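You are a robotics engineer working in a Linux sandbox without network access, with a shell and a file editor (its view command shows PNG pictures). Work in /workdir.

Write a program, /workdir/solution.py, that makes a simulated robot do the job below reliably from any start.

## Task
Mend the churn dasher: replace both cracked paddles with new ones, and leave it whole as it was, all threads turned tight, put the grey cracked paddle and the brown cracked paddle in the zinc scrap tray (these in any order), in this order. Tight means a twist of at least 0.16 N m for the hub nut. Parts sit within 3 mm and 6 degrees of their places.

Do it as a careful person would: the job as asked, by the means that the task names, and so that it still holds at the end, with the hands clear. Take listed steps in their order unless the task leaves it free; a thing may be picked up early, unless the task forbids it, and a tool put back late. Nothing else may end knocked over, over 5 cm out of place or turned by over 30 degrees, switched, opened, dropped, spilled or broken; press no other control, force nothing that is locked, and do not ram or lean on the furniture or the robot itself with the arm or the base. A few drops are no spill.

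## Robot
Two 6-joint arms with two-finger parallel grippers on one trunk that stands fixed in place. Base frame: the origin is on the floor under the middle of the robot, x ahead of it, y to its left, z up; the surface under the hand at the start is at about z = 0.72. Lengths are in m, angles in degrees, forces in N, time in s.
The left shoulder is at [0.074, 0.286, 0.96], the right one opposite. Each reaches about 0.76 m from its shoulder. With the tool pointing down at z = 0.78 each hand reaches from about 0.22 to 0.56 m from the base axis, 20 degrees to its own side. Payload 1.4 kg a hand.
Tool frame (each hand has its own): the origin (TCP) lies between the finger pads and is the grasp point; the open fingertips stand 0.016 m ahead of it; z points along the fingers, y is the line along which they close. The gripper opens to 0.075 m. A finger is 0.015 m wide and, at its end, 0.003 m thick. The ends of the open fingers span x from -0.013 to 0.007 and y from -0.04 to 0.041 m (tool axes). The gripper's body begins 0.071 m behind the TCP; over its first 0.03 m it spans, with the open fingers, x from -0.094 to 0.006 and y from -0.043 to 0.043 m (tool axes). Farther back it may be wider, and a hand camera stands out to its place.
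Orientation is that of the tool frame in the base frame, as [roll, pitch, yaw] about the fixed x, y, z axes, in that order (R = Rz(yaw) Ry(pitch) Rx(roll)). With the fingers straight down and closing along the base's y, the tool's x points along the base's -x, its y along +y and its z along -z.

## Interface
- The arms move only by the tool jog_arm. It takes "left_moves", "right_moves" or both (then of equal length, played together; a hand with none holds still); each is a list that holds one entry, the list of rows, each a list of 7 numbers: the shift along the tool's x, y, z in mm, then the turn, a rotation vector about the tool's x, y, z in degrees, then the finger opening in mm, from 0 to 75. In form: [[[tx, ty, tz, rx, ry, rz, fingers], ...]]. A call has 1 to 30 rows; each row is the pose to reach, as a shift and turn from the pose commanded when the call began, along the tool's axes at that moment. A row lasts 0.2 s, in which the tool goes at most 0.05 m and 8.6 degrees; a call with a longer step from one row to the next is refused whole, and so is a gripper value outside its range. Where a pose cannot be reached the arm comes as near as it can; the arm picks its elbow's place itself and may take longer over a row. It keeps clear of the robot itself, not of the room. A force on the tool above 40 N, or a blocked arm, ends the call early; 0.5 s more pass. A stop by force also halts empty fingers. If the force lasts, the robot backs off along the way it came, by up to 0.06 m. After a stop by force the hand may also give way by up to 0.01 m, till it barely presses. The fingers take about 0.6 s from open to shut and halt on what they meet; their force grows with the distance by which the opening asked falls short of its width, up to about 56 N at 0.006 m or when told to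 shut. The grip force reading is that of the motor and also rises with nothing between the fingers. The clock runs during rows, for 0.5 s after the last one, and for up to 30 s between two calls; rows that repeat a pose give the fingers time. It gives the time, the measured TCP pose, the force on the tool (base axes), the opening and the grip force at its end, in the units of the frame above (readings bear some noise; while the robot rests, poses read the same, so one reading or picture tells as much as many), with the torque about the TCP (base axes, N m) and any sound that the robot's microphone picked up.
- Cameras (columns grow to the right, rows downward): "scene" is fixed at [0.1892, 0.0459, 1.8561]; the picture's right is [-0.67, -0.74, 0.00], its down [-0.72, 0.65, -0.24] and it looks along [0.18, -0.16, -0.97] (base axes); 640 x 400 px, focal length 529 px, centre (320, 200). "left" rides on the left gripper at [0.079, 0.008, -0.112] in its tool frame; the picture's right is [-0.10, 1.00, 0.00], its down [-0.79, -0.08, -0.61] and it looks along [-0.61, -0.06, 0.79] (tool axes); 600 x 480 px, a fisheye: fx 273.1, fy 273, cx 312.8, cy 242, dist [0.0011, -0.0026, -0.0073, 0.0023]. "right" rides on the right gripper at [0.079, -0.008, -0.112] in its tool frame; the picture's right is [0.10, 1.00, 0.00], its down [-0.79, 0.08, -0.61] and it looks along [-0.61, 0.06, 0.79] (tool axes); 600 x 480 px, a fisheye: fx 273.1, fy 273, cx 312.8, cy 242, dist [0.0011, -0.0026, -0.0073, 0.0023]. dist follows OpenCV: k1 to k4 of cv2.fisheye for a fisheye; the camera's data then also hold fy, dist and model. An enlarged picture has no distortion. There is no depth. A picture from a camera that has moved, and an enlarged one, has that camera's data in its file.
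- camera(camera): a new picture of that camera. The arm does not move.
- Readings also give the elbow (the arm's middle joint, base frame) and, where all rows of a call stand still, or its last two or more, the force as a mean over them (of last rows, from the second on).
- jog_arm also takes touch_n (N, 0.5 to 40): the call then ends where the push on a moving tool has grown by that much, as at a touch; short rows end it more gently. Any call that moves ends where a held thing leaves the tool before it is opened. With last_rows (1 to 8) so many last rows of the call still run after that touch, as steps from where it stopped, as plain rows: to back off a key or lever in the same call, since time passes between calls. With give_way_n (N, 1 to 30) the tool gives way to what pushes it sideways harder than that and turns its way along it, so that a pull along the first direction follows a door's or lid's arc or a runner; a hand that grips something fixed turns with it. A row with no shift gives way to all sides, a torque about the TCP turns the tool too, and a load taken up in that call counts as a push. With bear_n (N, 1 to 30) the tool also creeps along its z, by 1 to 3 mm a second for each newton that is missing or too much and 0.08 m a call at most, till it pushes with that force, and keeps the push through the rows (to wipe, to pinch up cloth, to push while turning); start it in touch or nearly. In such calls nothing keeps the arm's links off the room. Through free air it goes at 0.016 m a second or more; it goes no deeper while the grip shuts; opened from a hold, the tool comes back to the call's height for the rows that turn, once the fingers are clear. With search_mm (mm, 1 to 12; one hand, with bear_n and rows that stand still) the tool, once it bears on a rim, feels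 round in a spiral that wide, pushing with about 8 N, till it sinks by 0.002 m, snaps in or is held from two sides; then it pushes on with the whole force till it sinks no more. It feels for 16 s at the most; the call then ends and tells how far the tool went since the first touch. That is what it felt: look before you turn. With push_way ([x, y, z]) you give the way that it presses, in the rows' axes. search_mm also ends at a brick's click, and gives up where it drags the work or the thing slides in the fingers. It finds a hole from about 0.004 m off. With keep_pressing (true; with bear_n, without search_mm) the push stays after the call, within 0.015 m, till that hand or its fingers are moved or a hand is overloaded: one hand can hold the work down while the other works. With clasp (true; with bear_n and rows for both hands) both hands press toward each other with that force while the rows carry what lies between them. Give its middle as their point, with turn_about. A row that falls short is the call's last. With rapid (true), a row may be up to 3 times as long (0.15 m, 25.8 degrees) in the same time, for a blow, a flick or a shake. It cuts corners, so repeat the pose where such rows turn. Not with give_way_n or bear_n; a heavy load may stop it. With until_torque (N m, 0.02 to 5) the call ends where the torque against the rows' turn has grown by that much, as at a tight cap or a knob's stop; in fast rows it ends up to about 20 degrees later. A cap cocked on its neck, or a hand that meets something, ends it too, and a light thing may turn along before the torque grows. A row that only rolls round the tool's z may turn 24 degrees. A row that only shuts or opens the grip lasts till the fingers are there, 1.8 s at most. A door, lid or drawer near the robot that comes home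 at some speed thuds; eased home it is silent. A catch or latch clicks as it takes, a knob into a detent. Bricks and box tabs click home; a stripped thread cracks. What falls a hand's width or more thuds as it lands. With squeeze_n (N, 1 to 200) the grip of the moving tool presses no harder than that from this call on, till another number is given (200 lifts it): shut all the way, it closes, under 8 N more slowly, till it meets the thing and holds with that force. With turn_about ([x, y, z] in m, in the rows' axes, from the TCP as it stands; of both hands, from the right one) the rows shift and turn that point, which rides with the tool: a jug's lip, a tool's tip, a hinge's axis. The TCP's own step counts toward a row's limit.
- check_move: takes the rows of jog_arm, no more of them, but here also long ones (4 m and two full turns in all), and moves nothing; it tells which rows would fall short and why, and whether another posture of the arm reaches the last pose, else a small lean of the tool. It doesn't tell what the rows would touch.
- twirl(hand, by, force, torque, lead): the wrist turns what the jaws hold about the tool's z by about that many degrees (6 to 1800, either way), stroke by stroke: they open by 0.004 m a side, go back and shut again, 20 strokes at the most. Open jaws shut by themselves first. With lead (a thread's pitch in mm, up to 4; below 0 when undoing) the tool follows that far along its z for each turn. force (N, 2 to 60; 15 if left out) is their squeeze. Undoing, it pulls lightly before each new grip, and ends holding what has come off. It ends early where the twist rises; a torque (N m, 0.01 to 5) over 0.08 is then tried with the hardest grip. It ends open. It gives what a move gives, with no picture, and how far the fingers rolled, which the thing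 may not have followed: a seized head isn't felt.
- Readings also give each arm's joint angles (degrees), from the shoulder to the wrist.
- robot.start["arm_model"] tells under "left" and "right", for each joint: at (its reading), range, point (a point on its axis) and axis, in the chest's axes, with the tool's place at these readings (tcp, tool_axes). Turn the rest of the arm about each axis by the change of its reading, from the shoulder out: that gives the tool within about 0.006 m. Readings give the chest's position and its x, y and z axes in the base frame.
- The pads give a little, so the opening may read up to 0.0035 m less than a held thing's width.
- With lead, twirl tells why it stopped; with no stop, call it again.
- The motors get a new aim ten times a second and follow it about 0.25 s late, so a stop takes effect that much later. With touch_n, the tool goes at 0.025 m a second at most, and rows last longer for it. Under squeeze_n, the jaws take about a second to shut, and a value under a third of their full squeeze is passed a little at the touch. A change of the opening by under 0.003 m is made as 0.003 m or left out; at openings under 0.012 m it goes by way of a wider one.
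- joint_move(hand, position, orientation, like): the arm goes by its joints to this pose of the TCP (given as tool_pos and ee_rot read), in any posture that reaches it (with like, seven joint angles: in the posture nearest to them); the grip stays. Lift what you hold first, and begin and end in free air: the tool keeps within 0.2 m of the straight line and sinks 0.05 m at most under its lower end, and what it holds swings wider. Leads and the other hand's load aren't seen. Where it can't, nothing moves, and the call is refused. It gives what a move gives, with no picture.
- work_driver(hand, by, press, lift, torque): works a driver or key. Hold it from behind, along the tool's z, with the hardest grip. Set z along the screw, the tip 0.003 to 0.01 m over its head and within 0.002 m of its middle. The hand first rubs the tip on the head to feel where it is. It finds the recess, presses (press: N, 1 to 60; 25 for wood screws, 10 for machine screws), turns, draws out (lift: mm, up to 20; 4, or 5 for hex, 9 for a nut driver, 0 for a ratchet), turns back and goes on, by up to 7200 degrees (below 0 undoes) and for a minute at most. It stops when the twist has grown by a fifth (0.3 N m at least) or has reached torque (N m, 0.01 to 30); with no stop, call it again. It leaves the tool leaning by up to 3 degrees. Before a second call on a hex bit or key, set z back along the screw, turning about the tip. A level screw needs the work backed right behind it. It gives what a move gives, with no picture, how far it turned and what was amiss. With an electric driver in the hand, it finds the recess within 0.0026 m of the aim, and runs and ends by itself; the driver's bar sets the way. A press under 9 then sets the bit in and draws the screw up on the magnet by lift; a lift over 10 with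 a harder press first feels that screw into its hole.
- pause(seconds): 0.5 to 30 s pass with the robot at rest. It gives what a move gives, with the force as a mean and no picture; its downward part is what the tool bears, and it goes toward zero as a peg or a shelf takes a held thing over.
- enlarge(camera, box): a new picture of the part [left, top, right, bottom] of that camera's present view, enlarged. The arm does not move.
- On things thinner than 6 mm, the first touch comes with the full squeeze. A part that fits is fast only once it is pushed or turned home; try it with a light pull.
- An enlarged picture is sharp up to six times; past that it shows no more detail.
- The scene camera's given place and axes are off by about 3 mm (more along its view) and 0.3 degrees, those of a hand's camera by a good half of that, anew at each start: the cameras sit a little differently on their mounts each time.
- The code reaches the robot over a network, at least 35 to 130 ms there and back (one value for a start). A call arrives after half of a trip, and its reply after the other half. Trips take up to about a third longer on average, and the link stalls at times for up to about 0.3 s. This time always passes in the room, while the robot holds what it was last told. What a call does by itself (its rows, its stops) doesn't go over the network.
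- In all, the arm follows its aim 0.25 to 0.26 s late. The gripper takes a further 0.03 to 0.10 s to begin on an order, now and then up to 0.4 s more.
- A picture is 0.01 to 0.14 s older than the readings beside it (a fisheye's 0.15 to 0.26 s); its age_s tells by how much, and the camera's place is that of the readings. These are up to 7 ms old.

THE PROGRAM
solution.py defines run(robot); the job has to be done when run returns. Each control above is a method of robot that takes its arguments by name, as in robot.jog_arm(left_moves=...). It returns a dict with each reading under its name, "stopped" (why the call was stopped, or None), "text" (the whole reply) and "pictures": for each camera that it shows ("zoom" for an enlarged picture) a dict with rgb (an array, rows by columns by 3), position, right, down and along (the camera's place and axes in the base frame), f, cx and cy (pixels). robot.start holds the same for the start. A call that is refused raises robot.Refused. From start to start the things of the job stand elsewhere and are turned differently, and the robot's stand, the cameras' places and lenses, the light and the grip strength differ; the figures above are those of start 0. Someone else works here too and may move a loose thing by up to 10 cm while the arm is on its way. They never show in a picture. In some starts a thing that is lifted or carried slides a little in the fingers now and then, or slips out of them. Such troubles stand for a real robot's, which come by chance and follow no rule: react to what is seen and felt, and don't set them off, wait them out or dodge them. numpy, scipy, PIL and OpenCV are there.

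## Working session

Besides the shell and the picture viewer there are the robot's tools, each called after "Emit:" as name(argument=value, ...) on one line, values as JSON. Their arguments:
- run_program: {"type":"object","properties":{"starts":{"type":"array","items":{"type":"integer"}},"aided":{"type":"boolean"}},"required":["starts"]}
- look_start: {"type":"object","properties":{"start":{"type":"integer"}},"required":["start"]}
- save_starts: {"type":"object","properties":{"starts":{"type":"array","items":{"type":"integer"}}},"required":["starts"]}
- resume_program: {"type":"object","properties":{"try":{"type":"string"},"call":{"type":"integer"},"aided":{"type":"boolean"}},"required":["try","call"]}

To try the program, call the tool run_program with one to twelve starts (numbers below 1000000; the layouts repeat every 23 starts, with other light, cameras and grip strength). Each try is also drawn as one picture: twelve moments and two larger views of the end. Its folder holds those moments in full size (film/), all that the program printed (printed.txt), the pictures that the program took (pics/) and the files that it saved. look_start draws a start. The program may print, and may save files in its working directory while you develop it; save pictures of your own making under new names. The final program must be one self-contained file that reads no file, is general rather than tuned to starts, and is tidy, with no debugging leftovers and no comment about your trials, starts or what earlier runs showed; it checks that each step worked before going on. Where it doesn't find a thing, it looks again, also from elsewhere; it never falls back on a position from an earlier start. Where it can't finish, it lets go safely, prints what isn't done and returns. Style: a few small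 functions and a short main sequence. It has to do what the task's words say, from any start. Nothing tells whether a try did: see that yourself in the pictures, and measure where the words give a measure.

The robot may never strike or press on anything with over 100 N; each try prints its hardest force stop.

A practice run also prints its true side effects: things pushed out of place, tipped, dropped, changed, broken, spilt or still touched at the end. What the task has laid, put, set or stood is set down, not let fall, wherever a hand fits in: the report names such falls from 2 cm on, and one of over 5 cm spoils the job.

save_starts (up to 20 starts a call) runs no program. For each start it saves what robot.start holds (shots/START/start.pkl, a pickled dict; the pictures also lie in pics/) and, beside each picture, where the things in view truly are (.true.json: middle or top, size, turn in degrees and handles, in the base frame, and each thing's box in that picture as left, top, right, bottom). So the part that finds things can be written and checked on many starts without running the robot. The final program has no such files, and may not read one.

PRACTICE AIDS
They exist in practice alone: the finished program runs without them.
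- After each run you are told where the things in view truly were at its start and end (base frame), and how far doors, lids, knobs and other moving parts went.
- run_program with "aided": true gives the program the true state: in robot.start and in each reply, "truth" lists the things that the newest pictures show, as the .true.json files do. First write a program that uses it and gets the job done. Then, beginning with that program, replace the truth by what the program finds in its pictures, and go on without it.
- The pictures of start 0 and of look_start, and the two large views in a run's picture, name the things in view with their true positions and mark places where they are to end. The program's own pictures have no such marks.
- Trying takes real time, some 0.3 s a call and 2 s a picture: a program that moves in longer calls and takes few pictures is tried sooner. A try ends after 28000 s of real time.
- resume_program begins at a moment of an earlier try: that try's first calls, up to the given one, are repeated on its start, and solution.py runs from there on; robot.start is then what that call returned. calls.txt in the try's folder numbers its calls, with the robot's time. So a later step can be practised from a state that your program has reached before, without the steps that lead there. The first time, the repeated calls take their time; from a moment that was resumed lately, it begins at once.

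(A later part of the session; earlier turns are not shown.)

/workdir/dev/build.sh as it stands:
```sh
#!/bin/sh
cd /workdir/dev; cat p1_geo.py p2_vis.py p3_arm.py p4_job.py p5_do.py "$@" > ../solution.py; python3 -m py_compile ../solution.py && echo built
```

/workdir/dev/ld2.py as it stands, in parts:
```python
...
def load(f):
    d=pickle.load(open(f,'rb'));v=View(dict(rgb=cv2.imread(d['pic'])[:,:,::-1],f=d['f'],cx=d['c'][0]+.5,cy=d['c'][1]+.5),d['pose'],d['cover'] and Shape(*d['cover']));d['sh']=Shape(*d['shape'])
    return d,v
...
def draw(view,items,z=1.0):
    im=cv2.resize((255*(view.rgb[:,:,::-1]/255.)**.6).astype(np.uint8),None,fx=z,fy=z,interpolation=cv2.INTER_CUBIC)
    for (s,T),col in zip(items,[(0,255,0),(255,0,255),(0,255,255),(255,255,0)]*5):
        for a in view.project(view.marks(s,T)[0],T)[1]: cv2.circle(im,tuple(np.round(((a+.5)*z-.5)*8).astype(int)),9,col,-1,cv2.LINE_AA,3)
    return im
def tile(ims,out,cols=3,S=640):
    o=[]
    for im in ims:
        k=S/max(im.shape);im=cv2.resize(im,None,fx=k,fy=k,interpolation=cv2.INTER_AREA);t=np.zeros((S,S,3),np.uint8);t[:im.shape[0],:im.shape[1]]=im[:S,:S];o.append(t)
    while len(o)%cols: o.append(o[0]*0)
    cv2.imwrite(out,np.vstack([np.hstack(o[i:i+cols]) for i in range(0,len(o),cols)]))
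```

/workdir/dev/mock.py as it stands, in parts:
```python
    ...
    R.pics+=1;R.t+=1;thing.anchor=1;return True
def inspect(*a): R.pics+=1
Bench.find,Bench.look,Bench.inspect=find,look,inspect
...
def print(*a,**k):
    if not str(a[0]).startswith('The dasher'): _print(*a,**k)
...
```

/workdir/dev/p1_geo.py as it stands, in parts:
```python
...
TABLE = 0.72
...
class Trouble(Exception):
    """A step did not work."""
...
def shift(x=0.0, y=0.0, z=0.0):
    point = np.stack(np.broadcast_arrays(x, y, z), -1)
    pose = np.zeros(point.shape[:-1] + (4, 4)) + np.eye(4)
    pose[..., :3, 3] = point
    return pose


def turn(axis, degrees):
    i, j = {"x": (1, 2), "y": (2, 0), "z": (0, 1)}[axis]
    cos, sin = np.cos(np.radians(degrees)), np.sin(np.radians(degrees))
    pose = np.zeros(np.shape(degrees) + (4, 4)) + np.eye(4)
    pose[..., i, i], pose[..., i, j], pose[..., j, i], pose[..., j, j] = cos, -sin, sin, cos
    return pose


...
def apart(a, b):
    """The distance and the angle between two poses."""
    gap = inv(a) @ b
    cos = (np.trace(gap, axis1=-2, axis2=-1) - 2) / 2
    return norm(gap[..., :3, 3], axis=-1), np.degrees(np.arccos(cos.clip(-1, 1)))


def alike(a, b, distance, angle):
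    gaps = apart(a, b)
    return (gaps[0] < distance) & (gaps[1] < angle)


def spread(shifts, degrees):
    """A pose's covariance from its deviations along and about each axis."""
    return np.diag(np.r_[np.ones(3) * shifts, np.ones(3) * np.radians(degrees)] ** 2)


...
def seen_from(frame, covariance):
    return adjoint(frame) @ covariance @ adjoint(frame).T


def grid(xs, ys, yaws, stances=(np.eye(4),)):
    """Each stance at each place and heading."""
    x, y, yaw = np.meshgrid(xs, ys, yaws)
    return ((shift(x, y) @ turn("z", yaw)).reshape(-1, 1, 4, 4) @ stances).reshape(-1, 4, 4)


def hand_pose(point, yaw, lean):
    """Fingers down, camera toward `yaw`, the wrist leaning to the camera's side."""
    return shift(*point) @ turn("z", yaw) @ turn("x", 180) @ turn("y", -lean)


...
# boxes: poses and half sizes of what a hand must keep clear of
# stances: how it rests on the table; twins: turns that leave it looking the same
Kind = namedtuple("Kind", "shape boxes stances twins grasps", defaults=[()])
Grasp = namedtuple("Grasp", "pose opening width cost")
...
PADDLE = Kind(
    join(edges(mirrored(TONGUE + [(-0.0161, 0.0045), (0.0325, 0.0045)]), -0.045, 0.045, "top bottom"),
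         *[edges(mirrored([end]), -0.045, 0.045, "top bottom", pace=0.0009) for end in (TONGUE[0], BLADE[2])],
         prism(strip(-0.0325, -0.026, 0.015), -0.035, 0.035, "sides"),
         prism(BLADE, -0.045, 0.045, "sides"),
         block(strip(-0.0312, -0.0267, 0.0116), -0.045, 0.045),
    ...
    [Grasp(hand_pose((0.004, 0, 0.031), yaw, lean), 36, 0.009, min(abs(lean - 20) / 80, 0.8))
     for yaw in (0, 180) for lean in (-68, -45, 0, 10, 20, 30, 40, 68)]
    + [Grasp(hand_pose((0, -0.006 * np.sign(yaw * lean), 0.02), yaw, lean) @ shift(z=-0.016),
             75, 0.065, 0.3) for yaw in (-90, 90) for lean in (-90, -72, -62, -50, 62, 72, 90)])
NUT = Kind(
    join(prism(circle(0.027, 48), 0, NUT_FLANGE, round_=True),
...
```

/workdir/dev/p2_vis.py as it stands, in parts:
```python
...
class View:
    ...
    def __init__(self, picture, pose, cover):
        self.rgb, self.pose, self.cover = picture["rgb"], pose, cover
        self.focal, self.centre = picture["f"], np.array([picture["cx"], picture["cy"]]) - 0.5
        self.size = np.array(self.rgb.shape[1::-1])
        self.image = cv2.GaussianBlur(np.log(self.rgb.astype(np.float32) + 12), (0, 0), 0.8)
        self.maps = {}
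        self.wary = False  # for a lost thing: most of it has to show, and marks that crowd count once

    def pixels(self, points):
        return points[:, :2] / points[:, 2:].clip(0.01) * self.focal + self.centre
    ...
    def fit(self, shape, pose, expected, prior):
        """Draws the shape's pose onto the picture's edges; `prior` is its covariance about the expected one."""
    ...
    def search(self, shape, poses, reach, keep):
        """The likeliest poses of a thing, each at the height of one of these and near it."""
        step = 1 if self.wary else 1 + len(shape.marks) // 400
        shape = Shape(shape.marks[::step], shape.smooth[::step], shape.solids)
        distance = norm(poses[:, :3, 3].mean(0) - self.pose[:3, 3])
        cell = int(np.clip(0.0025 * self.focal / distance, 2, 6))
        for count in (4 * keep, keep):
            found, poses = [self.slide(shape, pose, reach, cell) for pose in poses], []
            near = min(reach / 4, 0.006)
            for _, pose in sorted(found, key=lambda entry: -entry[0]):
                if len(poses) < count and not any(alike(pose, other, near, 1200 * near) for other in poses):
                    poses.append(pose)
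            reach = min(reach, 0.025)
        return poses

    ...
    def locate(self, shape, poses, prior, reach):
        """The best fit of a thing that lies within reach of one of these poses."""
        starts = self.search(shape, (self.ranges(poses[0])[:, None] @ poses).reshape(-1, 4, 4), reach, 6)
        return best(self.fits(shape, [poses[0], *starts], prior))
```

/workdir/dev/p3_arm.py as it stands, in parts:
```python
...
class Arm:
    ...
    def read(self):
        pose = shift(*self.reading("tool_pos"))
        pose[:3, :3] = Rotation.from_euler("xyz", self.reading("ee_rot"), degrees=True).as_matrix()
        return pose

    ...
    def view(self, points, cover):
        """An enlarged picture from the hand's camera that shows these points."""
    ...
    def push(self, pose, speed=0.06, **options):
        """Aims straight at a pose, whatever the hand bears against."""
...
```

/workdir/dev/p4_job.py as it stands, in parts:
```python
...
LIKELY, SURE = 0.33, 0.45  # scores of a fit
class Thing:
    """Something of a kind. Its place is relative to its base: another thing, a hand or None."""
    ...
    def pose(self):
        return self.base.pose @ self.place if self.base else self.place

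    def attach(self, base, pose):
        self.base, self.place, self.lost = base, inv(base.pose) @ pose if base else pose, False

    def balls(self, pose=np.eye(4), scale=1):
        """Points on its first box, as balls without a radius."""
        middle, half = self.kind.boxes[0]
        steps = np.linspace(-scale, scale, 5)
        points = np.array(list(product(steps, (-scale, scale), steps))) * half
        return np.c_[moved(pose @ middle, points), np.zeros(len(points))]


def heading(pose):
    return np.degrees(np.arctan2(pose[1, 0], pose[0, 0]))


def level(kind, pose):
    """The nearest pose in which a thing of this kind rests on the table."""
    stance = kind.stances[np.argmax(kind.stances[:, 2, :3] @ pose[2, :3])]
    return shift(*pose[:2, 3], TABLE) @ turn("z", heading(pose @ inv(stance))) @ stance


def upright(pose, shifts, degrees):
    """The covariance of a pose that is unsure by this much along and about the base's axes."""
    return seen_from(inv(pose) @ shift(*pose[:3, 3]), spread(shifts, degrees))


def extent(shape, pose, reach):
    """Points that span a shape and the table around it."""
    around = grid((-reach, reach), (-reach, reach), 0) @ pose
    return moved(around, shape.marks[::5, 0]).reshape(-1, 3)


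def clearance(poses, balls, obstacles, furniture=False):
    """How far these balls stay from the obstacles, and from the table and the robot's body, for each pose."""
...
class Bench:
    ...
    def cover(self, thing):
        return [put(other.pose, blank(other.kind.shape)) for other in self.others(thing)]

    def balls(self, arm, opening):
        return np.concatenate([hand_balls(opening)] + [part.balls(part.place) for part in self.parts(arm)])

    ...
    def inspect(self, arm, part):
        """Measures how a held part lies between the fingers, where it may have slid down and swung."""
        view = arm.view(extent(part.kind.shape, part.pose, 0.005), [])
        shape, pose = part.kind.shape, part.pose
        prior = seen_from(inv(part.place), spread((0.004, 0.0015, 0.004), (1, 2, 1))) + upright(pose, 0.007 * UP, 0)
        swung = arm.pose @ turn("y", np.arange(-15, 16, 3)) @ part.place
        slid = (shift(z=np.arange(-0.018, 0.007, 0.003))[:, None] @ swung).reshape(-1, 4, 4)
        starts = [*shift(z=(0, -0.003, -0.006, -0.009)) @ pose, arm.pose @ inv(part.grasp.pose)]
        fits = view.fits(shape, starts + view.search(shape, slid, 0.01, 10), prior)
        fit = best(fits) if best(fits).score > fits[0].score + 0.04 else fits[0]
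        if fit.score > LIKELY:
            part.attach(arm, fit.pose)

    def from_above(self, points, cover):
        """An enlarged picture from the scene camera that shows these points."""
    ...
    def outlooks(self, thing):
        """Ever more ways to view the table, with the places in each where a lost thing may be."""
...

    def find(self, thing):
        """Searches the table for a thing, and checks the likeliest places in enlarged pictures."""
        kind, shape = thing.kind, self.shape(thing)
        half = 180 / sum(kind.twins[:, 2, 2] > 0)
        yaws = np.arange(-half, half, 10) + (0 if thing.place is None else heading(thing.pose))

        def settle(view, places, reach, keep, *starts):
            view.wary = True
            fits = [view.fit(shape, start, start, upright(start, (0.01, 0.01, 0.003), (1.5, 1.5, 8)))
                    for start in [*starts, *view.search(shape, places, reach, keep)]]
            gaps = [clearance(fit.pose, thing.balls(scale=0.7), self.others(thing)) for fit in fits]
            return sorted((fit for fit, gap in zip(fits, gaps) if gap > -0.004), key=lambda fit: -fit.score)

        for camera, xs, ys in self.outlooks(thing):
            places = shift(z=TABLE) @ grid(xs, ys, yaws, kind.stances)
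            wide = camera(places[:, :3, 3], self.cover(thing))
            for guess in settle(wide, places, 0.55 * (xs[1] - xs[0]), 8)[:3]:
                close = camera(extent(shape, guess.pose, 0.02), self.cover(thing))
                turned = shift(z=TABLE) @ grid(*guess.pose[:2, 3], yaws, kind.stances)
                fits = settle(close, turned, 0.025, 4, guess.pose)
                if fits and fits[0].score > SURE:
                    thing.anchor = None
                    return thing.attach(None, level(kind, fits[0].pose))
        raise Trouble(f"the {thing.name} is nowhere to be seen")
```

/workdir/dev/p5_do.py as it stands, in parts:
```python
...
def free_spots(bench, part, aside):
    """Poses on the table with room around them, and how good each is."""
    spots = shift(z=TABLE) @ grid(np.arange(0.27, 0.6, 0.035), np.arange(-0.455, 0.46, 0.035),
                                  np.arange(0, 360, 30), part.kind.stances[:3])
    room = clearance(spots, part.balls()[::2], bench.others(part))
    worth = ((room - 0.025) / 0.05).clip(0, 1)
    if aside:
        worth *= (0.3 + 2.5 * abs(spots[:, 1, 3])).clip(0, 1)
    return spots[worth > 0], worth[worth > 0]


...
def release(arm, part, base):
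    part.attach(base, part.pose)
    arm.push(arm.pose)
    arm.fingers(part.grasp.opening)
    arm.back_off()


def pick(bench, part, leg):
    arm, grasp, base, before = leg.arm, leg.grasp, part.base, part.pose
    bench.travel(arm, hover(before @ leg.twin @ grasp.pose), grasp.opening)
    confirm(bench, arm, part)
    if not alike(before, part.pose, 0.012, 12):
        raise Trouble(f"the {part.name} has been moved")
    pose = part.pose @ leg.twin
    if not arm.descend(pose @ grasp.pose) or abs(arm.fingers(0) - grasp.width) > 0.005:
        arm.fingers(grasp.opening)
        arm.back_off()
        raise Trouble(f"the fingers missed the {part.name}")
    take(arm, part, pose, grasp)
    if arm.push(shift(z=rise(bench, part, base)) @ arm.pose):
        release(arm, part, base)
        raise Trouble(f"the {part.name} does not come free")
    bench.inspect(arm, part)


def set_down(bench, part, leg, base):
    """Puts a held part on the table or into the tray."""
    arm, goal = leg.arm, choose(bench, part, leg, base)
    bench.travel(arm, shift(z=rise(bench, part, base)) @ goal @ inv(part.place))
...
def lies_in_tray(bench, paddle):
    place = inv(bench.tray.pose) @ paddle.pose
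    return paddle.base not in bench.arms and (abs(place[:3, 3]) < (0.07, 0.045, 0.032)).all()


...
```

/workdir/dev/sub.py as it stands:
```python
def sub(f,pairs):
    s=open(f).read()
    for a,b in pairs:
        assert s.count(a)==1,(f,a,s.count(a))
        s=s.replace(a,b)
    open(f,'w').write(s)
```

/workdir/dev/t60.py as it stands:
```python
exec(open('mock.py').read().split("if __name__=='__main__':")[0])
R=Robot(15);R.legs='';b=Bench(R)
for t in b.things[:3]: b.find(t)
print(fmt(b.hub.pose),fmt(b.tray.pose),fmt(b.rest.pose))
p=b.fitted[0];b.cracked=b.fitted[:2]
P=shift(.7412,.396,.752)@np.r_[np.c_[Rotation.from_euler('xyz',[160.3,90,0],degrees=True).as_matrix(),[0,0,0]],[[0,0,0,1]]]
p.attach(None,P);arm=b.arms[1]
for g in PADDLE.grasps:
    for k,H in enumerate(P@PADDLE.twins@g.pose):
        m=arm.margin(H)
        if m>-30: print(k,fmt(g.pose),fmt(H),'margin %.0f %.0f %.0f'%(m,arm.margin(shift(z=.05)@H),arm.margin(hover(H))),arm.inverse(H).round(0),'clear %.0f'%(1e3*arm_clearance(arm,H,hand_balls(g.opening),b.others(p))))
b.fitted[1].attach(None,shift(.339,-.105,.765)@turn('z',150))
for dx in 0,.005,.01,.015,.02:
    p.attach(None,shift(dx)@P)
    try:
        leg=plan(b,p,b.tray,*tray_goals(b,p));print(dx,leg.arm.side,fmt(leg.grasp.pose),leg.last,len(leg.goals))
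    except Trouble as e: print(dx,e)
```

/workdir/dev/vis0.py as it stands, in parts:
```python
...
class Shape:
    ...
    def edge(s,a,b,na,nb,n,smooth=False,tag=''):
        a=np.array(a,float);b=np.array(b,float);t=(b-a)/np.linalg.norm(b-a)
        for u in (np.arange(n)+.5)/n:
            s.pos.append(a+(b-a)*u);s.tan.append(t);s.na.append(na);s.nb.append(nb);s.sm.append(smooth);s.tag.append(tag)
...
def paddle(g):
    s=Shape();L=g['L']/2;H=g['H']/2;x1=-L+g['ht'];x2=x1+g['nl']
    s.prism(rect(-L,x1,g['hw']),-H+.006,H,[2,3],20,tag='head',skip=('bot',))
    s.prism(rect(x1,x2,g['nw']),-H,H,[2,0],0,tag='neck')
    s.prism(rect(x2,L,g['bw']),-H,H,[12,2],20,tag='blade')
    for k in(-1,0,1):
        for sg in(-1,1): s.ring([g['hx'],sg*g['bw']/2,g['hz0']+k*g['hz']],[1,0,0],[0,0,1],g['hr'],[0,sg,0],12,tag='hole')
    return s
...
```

View /workdir/v/a.png

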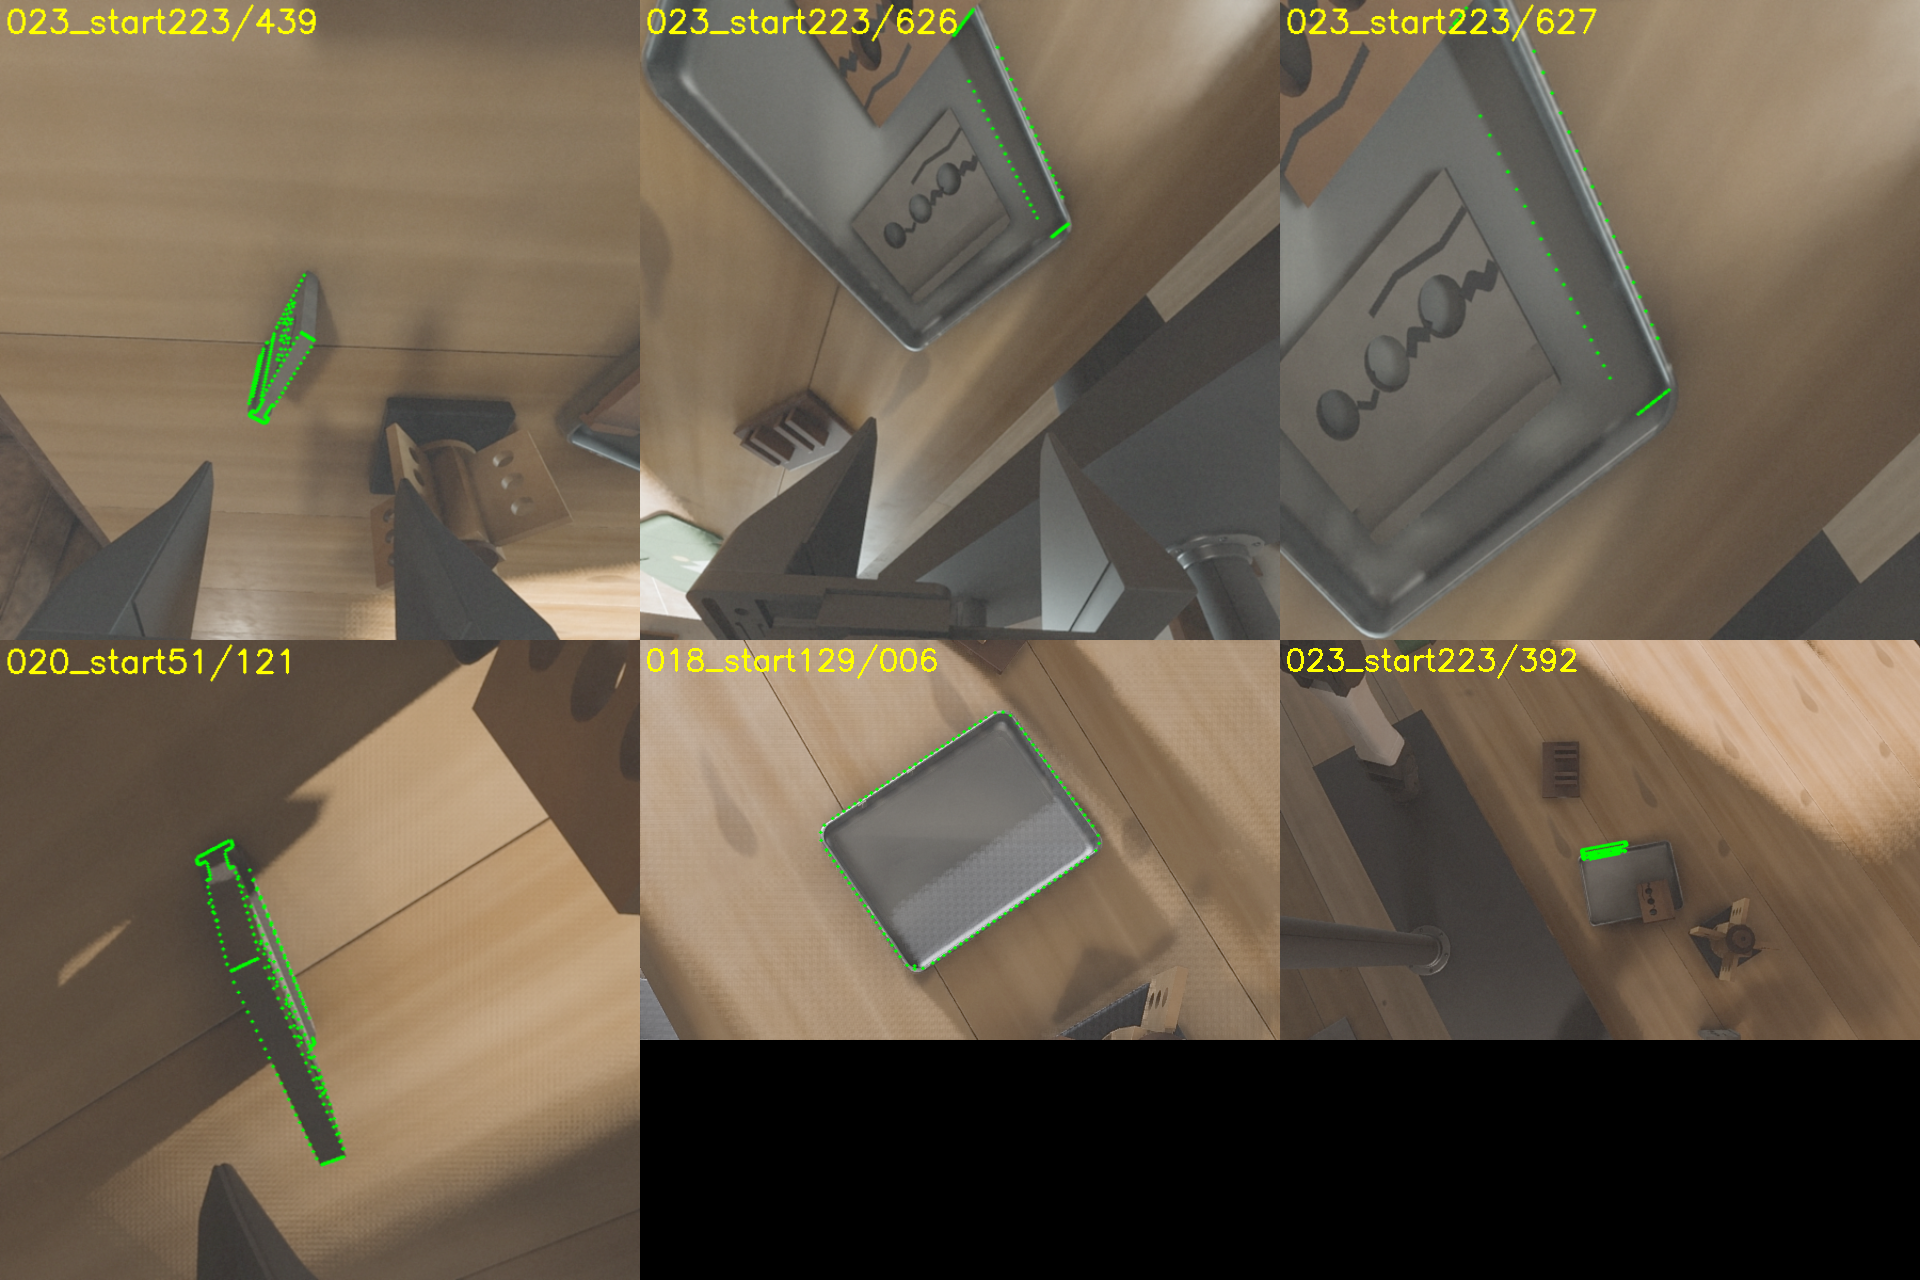

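```bash
cd /workdir/dev; cat > t63.py <<'E'
exec(open('ld2.py').read())
kind=PADDLE;shape=PADDLE.shape
LEANS=np.array([shift(z=.024)@turn('z',a)@turn('x',27)@turn('z',-a)@kind.stances[1] for a in (0,90,180,270)])
ST=np.r_[kind.stances[[0,1,3,4]],LEANS]
def tilt(P): return apart(P,level(kind,P))[1]
def pr(s):
    t=tilt(s)
    return upright(s,(.01,.01,.003+t/3000),(1.5+t/3,1.5+t/3,8))
def settle(view,places,reach,keep,*starts):
    view.wary=True
    fits=[view.fit(shape,s,s,pr(s)) for s in [*starts,*view.search(shape,places,reach,keep)]]
    return sorted(fits,key=lambda f:-f.score)
def sh(f): return '%.2f %s %.0f'%(f.score,(f.pose[:3,3]*1e3).round().tolist(),tilt(f.pose))
ims=[]
for a in sys.argv[1:]:
    r,n=a.split('/');f=glob.glob('/workdir/runs/%s/ov/%s*.pkl'%(r,n))[0];d,v=load(f);yaws=np.arange(-180,180,10)
    t0=time.time();fs=settle(v,shift(z=TABLE)@grid(.379,-.134,yaws,ST),.025,4);f=fs[0];o=sh(f)
    for k in range(2):
        c=shift(*f.pose[:3,3]);A=np.array([0,-6,6,-12,12])
        poses=(c@turn('x',A)[:,None,None]@turn('y',A)[:,None]@turn('z',[0,-5,5])@inv(c)@f.pose).reshape(-1,4,4)
        f=v.locate(shape,poses,upright(f.pose,.01,10),.01);o+=' -> '+sh(f)
    print(a,'%.1fs'%(time.time()-t0),o,flush=True)
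    ims.append(draw(v,[(shape,f.pose)]))
tile(ims,'../v/a.png')
E
OMP_NUM_THREADS=1 python3 t63.py 023_start223/{329,335,336,337,346,347,352,358,364}
```

```text
023_start223/329 1.8s 0.58 [376.0, -134.0, 747.0] 23 -> 0.58 [376.0, -134.0, 747.0] 23 -> 0.58 [376.0, -134.0, 747.0] 23
023_start223/335 1.9s 0.61 [378.0, -135.0, 746.0] 23 -> 0.61 [378.0, -135.0, 746.0] 23 -> 0.61 [378.0, -135.0, 746.0] 23
023_start223/336 2.0s 0.71 [377.0, -135.0, 746.0] 23 -> 0.71 [377.0, -135.0, 746.0] 23 -> 0.71 [377.0, -135.0, 746.0] 23
023_start223/337 2.0s 0.71 [377.0, -135.0, 746.0] 23 -> 0.71 [377.0, -135.0, 746.0] 23 -> 0.71 [377.0, -135.0, 746.0] 23
023_start223/346 1.9s 0.71 [377.0, -134.0, 747.0] 23 -> 0.71 [377.0, -134.0, 747.0] 23 -> 0.71 [377.0, -134.0, 747.0] 23
023_start223/347 1.9s 0.64 [377.0, -135.0, 747.0] 23 -> 0.64 [377.0, -135.0, 747.0] 23 -> 0.64 [377.0, -135.0, 747.0] 23
023_start223/352 1.8s 0.65 [378.0, -135.0, 746.0] 23 -> 0.64 [378.0, -135.0, 745.0] 23 -> 0.64 [378.0, -135.0, 745.0] 22
023_start223/358 1.9s 0.68 [377.0, -134.0, 745.0] 23 -> 0.68 [377.0, -134.0, 745.0] 23 -> 0.68 [377.0, -134.0, 745.0] 23
023_start223/364 1.8s 0.60 [377.0, -135.0, 747.0] 23 -> 0.61 [377.0, -135.0, 747.0] 23 -> 0.61 [377.0, -135.0, 747.0] 23
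```

View /workdir/v/a.png

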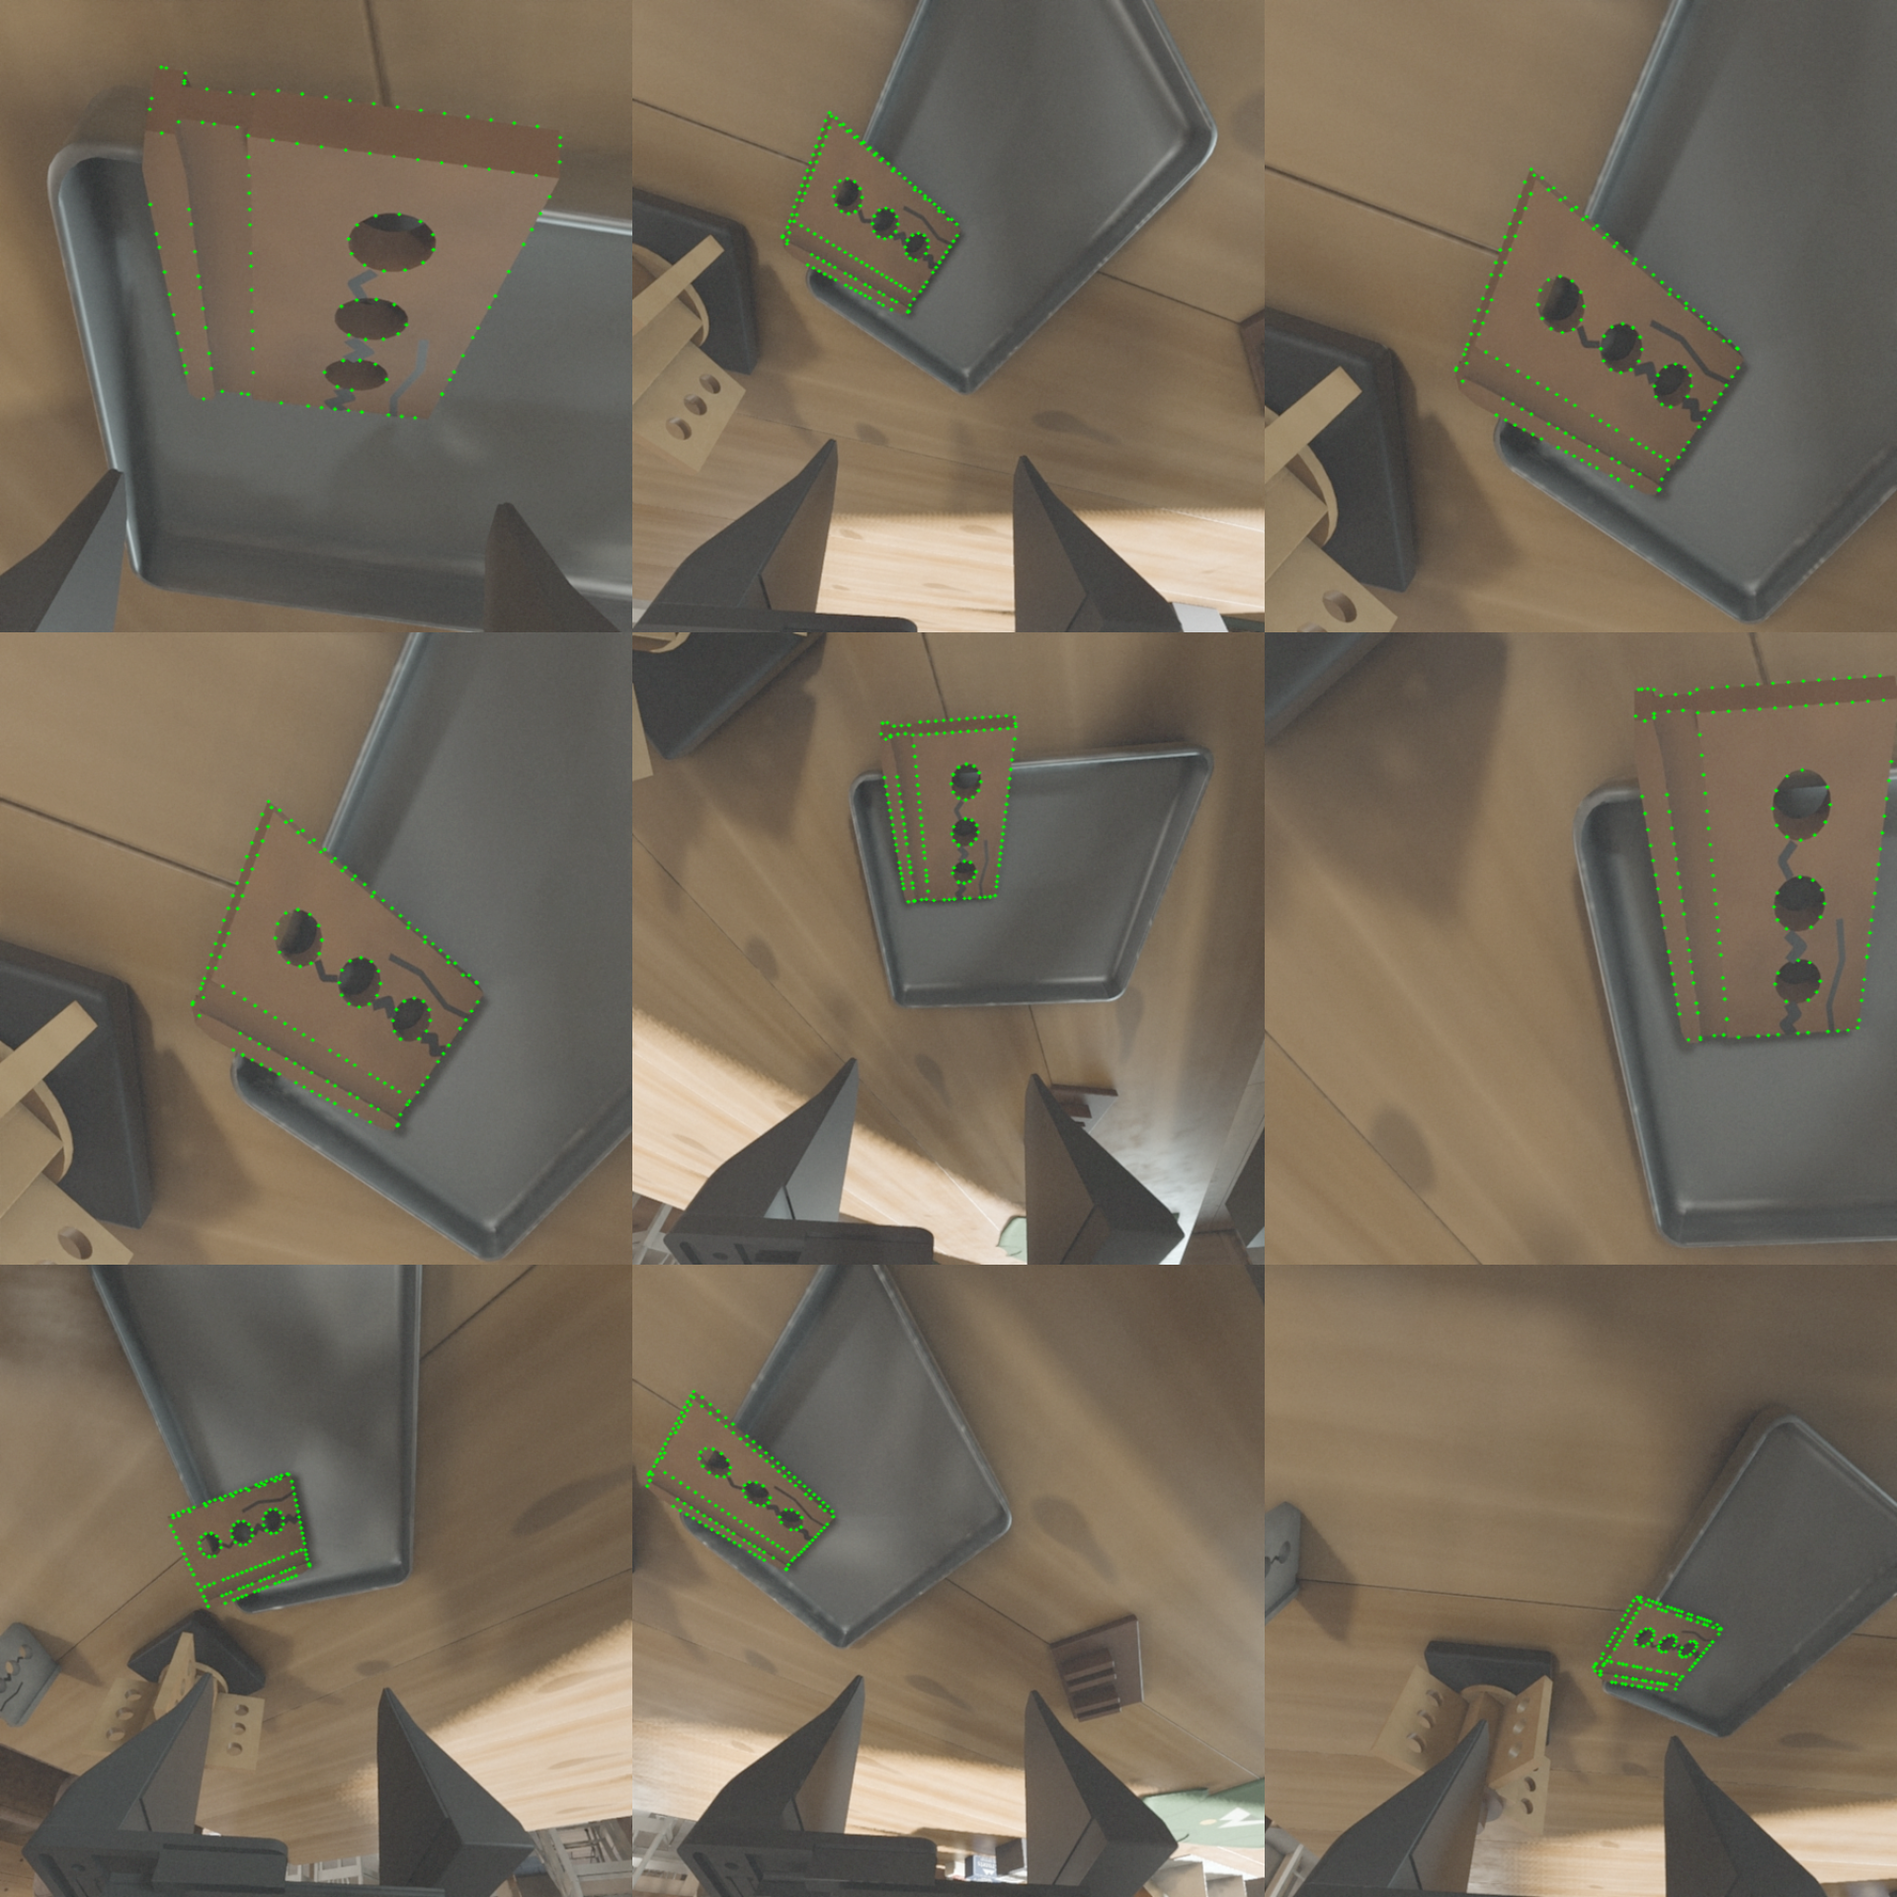

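```bash
cd /workdir/dev; for v in "38 0 .03" "12 0 .014" "27 45 .024"; do set -- $v; sed "s/LEANS=.*/LEANS=np.array([shift(z=$3)@turn('z',a+$2)@turn('x',$1)@turn('z',-a-$2)@kind.stances[1] for a in (0,90,180,270)])/" t63.py > t64.py; echo $v; OMP_NUM_THREADS=1 python3 t64.py 023_start223/{335,336,346,347,352,358,364}; done
```

```text
38 0 .03
023_start223/335 1.8s 0.30 [378.0, -134.0, 749.0] 26 -> 0.51 [379.0, -134.0, 744.0] 21 -> 0.61 [378.0, -135.0, 745.0] 23
023_start223/336 1.9s 0.35 [378.0, -134.0, 749.0] 26 -> 0.40 [379.0, -135.0, 742.0] 21 -> 0.71 [377.0, -135.0, 746.0] 23
023_start223/346 1.8s 0.28 [381.0, -132.0, 723.0] 1 -> 0.71 [377.0, -134.0, 747.0] 23 -> 0.71 [377.0, -134.0, 747.0] 23
023_start223/347 1.9s 0.20 [387.0, -132.0, 751.0] 36 -> 0.30 [376.0, -132.0, 757.0] 19 -> 0.32 [376.0, -132.0, 753.0] 11
023_start223/352 1.7s 0.42 [379.0, -135.0, 746.0] 26 -> 0.46 [380.0, -136.0, 743.0] 26 -> 0.59 [378.0, -136.0, 744.0] 22
023_start223/358 1.8s 0.29 [377.0, -132.0, 754.0] 34 -> 0.31 [377.0, -132.0, 753.0] 32 -> 0.32 [377.0, -132.0, 753.0] 29
023_start223/364 1.8s 0.33 [377.0, -138.0, 749.0] 35 -> 0.60 [377.0, -135.0, 748.0] 23 -> 0.61 [377.0, -135.0, 747.0] 23
12 0 .014
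023_start223/335 1.9s 0.43 [379.0, -134.0, 743.0] 18 -> 0.61 [378.0, -135.0, 745.0] 23 -> 0.61 [378.0, -135.0, 746.0] 23
023_start223/336 1.9s 0.41 [379.0, -135.0, 742.0] 19 -> 0.71 [377.0, -135.0, 746.0] 23 -> 0.71 [377.0, -135.0, 746.0] 23
023_start223/346 1.9s 0.63 [377.0, -134.0, 747.0] 21 -> 0.71 [377.0, -134.0, 747.0] 23 -> 0.71 [377.0, -134.0, 747.0] 23
023_start223/347 1.9s 0.28 [377.0, -132.0, 746.0] 9 -> 0.65 [377.0, -135.0, 747.0] 23 -> 0.64 [377.0, -135.0, 747.0] 23
023_start223/352 1.8s 0.60 [378.0, -136.0, 744.0] 20 -> 0.63 [378.0, -135.0, 745.0] 22 -> 0.64 [378.0, -135.0, 745.0] 22
023_start223/358 2.0s 0.65 [377.0, -134.0, 745.0] 22 -> 0.68 [377.0, -134.0, 745.0] 23 -> 0.68 [377.0, -134.0, 745.0] 23
023_start223/364 1.8s 0.59 [379.0, -135.0, 745.0] 22 -> 0.60 [377.0, -135.0, 747.0] 23 -> 0.61 [377.0, -135.0, 747.0] 23
27 45 .024
023_start223/335 1.9s 0.52 [379.0, -135.0, 743.0] 21 -> 0.61 [378.0, -135.0, 745.0] 23 -> 0.61 [378.0, -135.0, 746.0] 23
023_start223/336 1.9s 0.45 [379.0, -135.0, 742.0] 21 -> 0.71 [377.0, -135.0, 746.0] 23 -> 0.71 [377.0, -135.0, 746.0] 23
023_start223/346 1.9s 0.72 [377.0, -134.0, 747.0] 23 -> 0.71 [377.0, -134.0, 747.0] 23 -> 0.71 [377.0, -134.0, 747.0] 23
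023_start223/347 2.0s 0.65 [377.0, -135.0, 747.0] 23 -> 0.64 [377.0, -135.0, 747.0] 23 -> 0.64 [377.0, -135.0, 747.0] 23
023_start223/352 1.8s 0.64 [378.0, -135.0, 746.0] 23 -> 0.64 [378.0, -135.0, 745.0] 22 -> 0.64 [378.0, -135.0, 745.0] 23
023_start223/358 1.9s 0.66 [376.0, -134.0, 746.0] 23 -> 0.68 [377.0, -134.0, 745.0] 23 -> 0.68 [377.0, -134.0, 745.0] 23
023_start223/364 1.7s 0.33 [383.0, -138.0, 749.0] 26 -> 0.37 [383.0, -138.0, 749.0] 26 -> 0.36 [383.0, -138.0, 749.0] 26
```

```bash
cd /workdir/dev; git diff --no-index --stat old/v9/p2_vis.py p2_vis.py | tail -1; python3 - <<'E'
from sub import sub
sub('p1_geo.py',[
('''# stances: how it rests on the table; twins: turns that leave it looking the same
Kind = namedtuple("Kind", "shape boxes stances twins grasps", defaults=[()])''',
'''# stances: how it rests on the table; leans: roughly how it may rest against something
# twins: turns that leave it looking the same
Kind = namedtuple("Kind", "shape boxes stances twins grasps leans", defaults=[(), ()])'''),
('''     for yaw in (0, 180) for lean in (-68, -45, 0, 10, 20, 30, 40, 68)]
''','''     for yaw in (0, 180) for lean in (-68, -45, 0, 10, 20, 30, 40, 68)]
    + [Grasp(hand_pose((x, 0, 0.034), yaw, -36), 36, 0.009, 0.85) for x, yaw in ((-0.008, 0), (0.02, 180))]
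'''),
('''for lean in (-90, -72, -62, -50, 62, 72, 90)])
''','''for lean in (-90, -72, -62, -50, 62, 72, 90)],
    [shift(z=0.023) @ turn(axis, lean) @ turn("x", 90) for axis in "xy" for lean in (-25, 25)])
'''),
])
sub('p2_vis.py',[
('''        self.wary = False  # for a lost thing: most of it has to show, and marks that crowd count once
''','''        self.wary = False  # for a lost thing: most of it has to show, and marks that crowd count once
        self.vacant = lambda pose: True  # whether a search may put a thing there
'''),
('''                if len(poses) < count and not any(alike(pose, other, near, 1200 * near) for other in poses):
                    poses.append(pose)
''','''                if len(poses) < count and not any(alike(pose, other, near, 1200 * near) for other in poses):
                    poses += [pose] * bool(self.vacant(pose))
'''),
])
s=open('p4_job.py').read()
a=s.index('    def find(self, thing):')
s=s[:a]+'''    def vacant(self, thing, pose):
        """Whether a thing can be at a pose, for no other thing is known to be there."""
        others = self.others(thing)
        if any(other.kind is thing.kind and apart(other.pose, pose)[0] < 0.025 for other in others):
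            return False
        return clearance(pose, thing.balls(scale=0.7), others) > -0.004

    def candidates(self, thing, view, places, reach, keep, *starts):
        """Fits of a lost thing near these places, the best first."""
        shape, fits = self.shape(thing), []
        view.wary, view.vacant = True, lambda pose: self.vacant(thing, pose)
        for start in [*starts, *view.search(shape, places, reach, keep)]:
            slack = 1.5 + apart(start, level(thing.kind, start))[1] / 3
            fits.append(view.fit(shape, start, start, upright(start, (0.01, 0.01, slack / 700), (slack, slack, 8))))
        return sorted((fit for fit in fits if view.vacant(fit.pose)), key=lambda fit: -fit.score)

    def find(self, thing):
        """Searches the table for a thing, and checks the likeliest places in enlarged pictures."""
        kind, shape, stances = thing.kind, self.shape(thing), [*thing.kind.stances, *thing.kind.leans]
        half = 180 / sum(kind.twins[:, 2, 2] > 0)
        yaws = np.arange(-half, half, 10) + (0 if thing.place is None else heading(thing.pose))
        for camera, xs, ys in self.outlooks(thing):
            places = shift(z=TABLE) @ grid(xs, ys, yaws, stances)
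            wide = camera(places[:, :3, 3], self.cover(thing))
            for guess in self.candidates(thing, wide, places, 0.55 * (xs[1] - xs[0]), 8)[:3]:
                close = camera(extent(shape, guess.pose, 0.02), self.cover(thing))
                turned = shift(z=TABLE) @ grid(*guess.pose[:2, 3], yaws, stances)
                for fit in self.candidates(thing, close, turned, 0.025, 4, guess.pose)[:1]:
                    fit = close.tilted(shape, close.tilted(shape, fit)) if kind.leans else fit
                    if fit.score > (SURE if kind.grasps else LIKELY) and close.vacant(fit.pose):
                        rests, thing.anchor = level(kind, fit.pose), None
                        return thing.attach(None, rests if alike(rests, fit.pose, 0.008, 6) else fit.pose)
        raise Trouble(f"the {thing.name} is nowhere to be seen")
'''
open('p4_job.py','w').write(s)
UPR='''def upright(pose, shifts, degrees):
    """The covariance of a pose that is unsure by this much along and about the base's axes."""
    return seen_from(inv(pose) @ shift(*pose[:3, 3]), spread(shifts, degrees))


'''
sub('p4_job.py',[(UPR,''),
('''        """Measures how a held part lies between the fingers, where it may have slid down and swung."""''',
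'''        """Measures how a held part lies, as it may have slid down and swung; tells whether it was seen."""'''),
('''            part.attach(arm, fit.pose)
''','''            part.attach(arm, fit.pose)
        return fit.score > LIKELY
'''),
])
sub('p1_geo.py',[('def grid(xs',UPR+'def grid(xs')])
open('p2_vis.py','a').write('''
    def tilted(self, shape, fit):
        """A fit at another tilt if that is clearly better, else the same one."""
        middle, tilts = shift(*fit.pose[:3, 3]), (0, -6, 6, -12, 12)
        turns = turn("x", tilts)[:, None, None] @ turn("y", tilts)[:, None] @ turn("z", (0, -5, 5))
        poses = middle @ turns.reshape(-1, 4, 4) @ inv(middle) @ fit.pose
        other = self.locate(shape, poses, upright(fit.pose, 0.01, 10), 0.01)
        return other if other.score > fit.score + 0.04 else fit
''')
sub('p5_do.py',[
('''    worth = ((room - 0.025) / 0.05).clip(0, 1)
''','''    worth = ((room - 0.025) / 0.05).clip(0, 1) * (1 - 2 * abs(spots[:, 0, 3] - 0.38))
'''),
('''    """Poses on the table with room around them, and how good each is."""''',
'''    """Poses on the table with room around them, and how good each is: best neither far out nor at its edge."""'''),
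('''        raise Trouble(f"the {part.name} does not come free")
    bench.inspect(arm, part)
''','''        raise Trouble(f"the {part.name} does not come free")
    if not bench.inspect(arm, part) and not base:
        arm.push(pose @ grasp.pose)
        release(arm, part, None)
        part.lost = True
        raise Trouble(f"the {part.name} was gripped in the wrong place")
'''),
('''    place = inv(bench.tray.pose) @ paddle.pose
    return paddle.base not in bench.arms and (abs(place[:3, 3]) < (0.07, 0.045, 0.032)).all()
''','''    outline = paddle.balls(inv(bench.tray.pose) @ paddle.pose)[:, :3]
    return paddle.base not in bench.arms and (abs(outline) < (0.102, 0.077, 0.05)).all()
'''),
])
E
sed -i 's/^def inspect(\*a): R.pics+=1/def inspect(*a): R.pics+=1;return True/' mock.py; ./build.sh rec.py; OMP_NUM_THREADS=1 python3 t60.py 2>&1 | tail -16
```

```text
built
0 [4 0 31|180 40 0] [712 386 748|-0 50 20] margin -14 -10 -14 [  4. 128.   0. -79. -12.  10.] clear -142
1 [4 0 31|180 68 180] [770 406 748|-180 -22 -160] margin -14 -14 -14 [ 10.  90.   0. 111.   4.  -9.] clear 19
0 [-8 0 34|180 -36 0] [709 385 760|-180 54 -160] margin 35 34 42 [  5.  69.  49.   9. -12.  -9.] clear 14
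0 [0 8 28|180 -62 -90] [718 379 752|90 0 172] margin -14 -14 -65 [ -8. 109.   0. -19. -89.  90.] clear -26
0 [0 6 30|180 -50 -90] [715 380 752|90 0 160] margin -14 -14 -14 [ -8. 111.   0. -21. -78.  90.] clear -26
0 [0 -8 28|-180 62 -90] [713 394 752|90 0 48] margin 23 27 24 [ 19.  95.  42. -47.  61.  90.] clear -26
0 [0 -9 25|180 72 -90] [715 396 752|90 0 38] margin 8 15 13 [ 21. 103.  22. -36.  73.  90.] clear -26
0 [-0 -9 25|180 -72 90] [715 396 752|-90 0 -142] margin -14 -14 -14 [ 23. 111.   0. -21.  76. -90.] clear -26
0 [-0 -8 28|180 -62 90] [713 394 752|-90 0 -132] margin -14 -14 -14 [ 23. 112.   0. -22.  65. -90.] clear -26
0 [-0 -6 30|180 -50 90] [711 392 752|-90 0 -120] margin -14 13 20 [ 22. 114.   0. -24.  52. -90.] clear -26
0 [-0 8 28|180 62 90] [718 379 752|-90 0 -8] margin -14 -14 -64 [ -8. 113.   0. -23. -89. -90.] clear -41
0 left [-8 0 34|180 -36 0] False 4806
0.005 left [-8 0 34|180 -36 0] False 4806
0.01 left [-8 0 34|180 -36 0] False 4806
0.015 left [-8 0 34|180 -36 0] False 4806
0.02 left [-8 0 34|180 -36 0] False 4806bash: git: command not found
```

```bash
cd /workdir/dev; grep -ah "fingers<pick" ../runs/0[12]*/log.txt | grep -ao "op [0-9.]*" | awk '{printf "%.1f\n", int($2*2)/2}' | sort -n | uniq -c | tr '\n' ';'; echo; grep -a "fingers<pick" ../runs/0[12]*/log.txt | awk '{for(i=1;i<=NF;i++) if($i=="op" && $(i+1)>9.6 && $(i+1)<20) print}' | cut -c1-220
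```

```text
      6 0.0;     82 7.5;    338 8.0;      1 8.5;      5 29.0;     31 29.5;     12 30.0;     20 30.5;      9 36.0;      1 60.0;     82 64.0;     40 64.5;      4 74.5;      9 75.0;
```

```bash
cd /workdir/dev; cat > t65.py <<'E'
exec(open('ld2.py').read())
# close-up stage of the new find on stored false and true close-ups (no vacancy test)
class B(Bench):
    def __init__(s): s.things=[]
b=B();th=Thing('p',PADDLE);kind=PADDLE;shape=PADDLE.shape;st=[*kind.stances,*kind.leans]
for a in sys.argv[1:]:
    r,n=a.split('/');f=glob.glob('/workdir/runs/%s/ov/%s*.pkl'%(r,n))[0];d,v=load(f);yaws=np.arange(-180,180,10);t0=time.time()
    f=b.candidates(th,v,shift(z=TABLE)@grid(*d['fit'][:2,3],yaws,st),.025,4,d['fit'])[0];g=v.tilted(shape,v.tilted(shape,f))
    sh=lambda f:'%.2f %s %.0f'%(f.score,(f.pose[:3,3]*1e3).round().tolist(),apart(f.pose,level(kind,f.pose))[1])
    print(a,'old %.2f'%d['score'],sh(f),'->',sh(g),'%.1fs'%(time.time()-t0),flush=True)
E
export OMP_NUM_THREADS=1; python3 t65.py 023_start223/{341,342,343,376,377,393,599,600,604,605,616,618,627,336,347,353,360} > o1.txt & python3 t65.py 023_start223/116 023_start222/140 023_start227/230 023_start224/{209,378} 022_start51/099 020_start208/201 020_start51/{118,121} 013_start2/383 013_start16/397 013_start20/{342,371} 015_start48/146 > o2.txt; wait; cat o1.txt; echo; cat o2.txt
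```

```text
Traceback (most recent call last):
  File "/workdir/dev/t65.py", line 8, in <module>
    f=b.candidates(th,v,shift(z=TABLE)@grid(*d['fit'][:2,3],yaws,st),.025,4,d['fit'])[0];g=v.tilted(shape,v.tilted(shape,f))
      ~~~~~~~~~~~~^^^^^^^^^^^^^^^^^^^^^^^^^^^^^^^^^^^^^^^^^^^^^^^^^^^^^^^^^^^^^^^^^^^
  File "<string>", line 935, in candidates
  File "<string>", line 811, in shape
AttributeError: 'B' object has no attribute 'tray'
Traceback (most recent call last):
  File "/workdir/dev/t65.py", line 8, in <module>
    f=b.candidates(th,v,shift(z=TABLE)@grid(*d['fit'][:2,3],yaws,st),.025,4,d['fit'])[0];g=v.tilted(shape,v.tilted(shape,f))
      ~~~~~~~~~~~~^^^^^^^^^^^^^^^^^^^^^^^^^^^^^^^^^^^^^^^^^^^^^^^^^^^^^^^^^^^^^^^^^^^
  File "<string>", line 935, in candidates
  File "<string>", line 811, in shape
AttributeError: 'B' object has no attribute 'tray'
```

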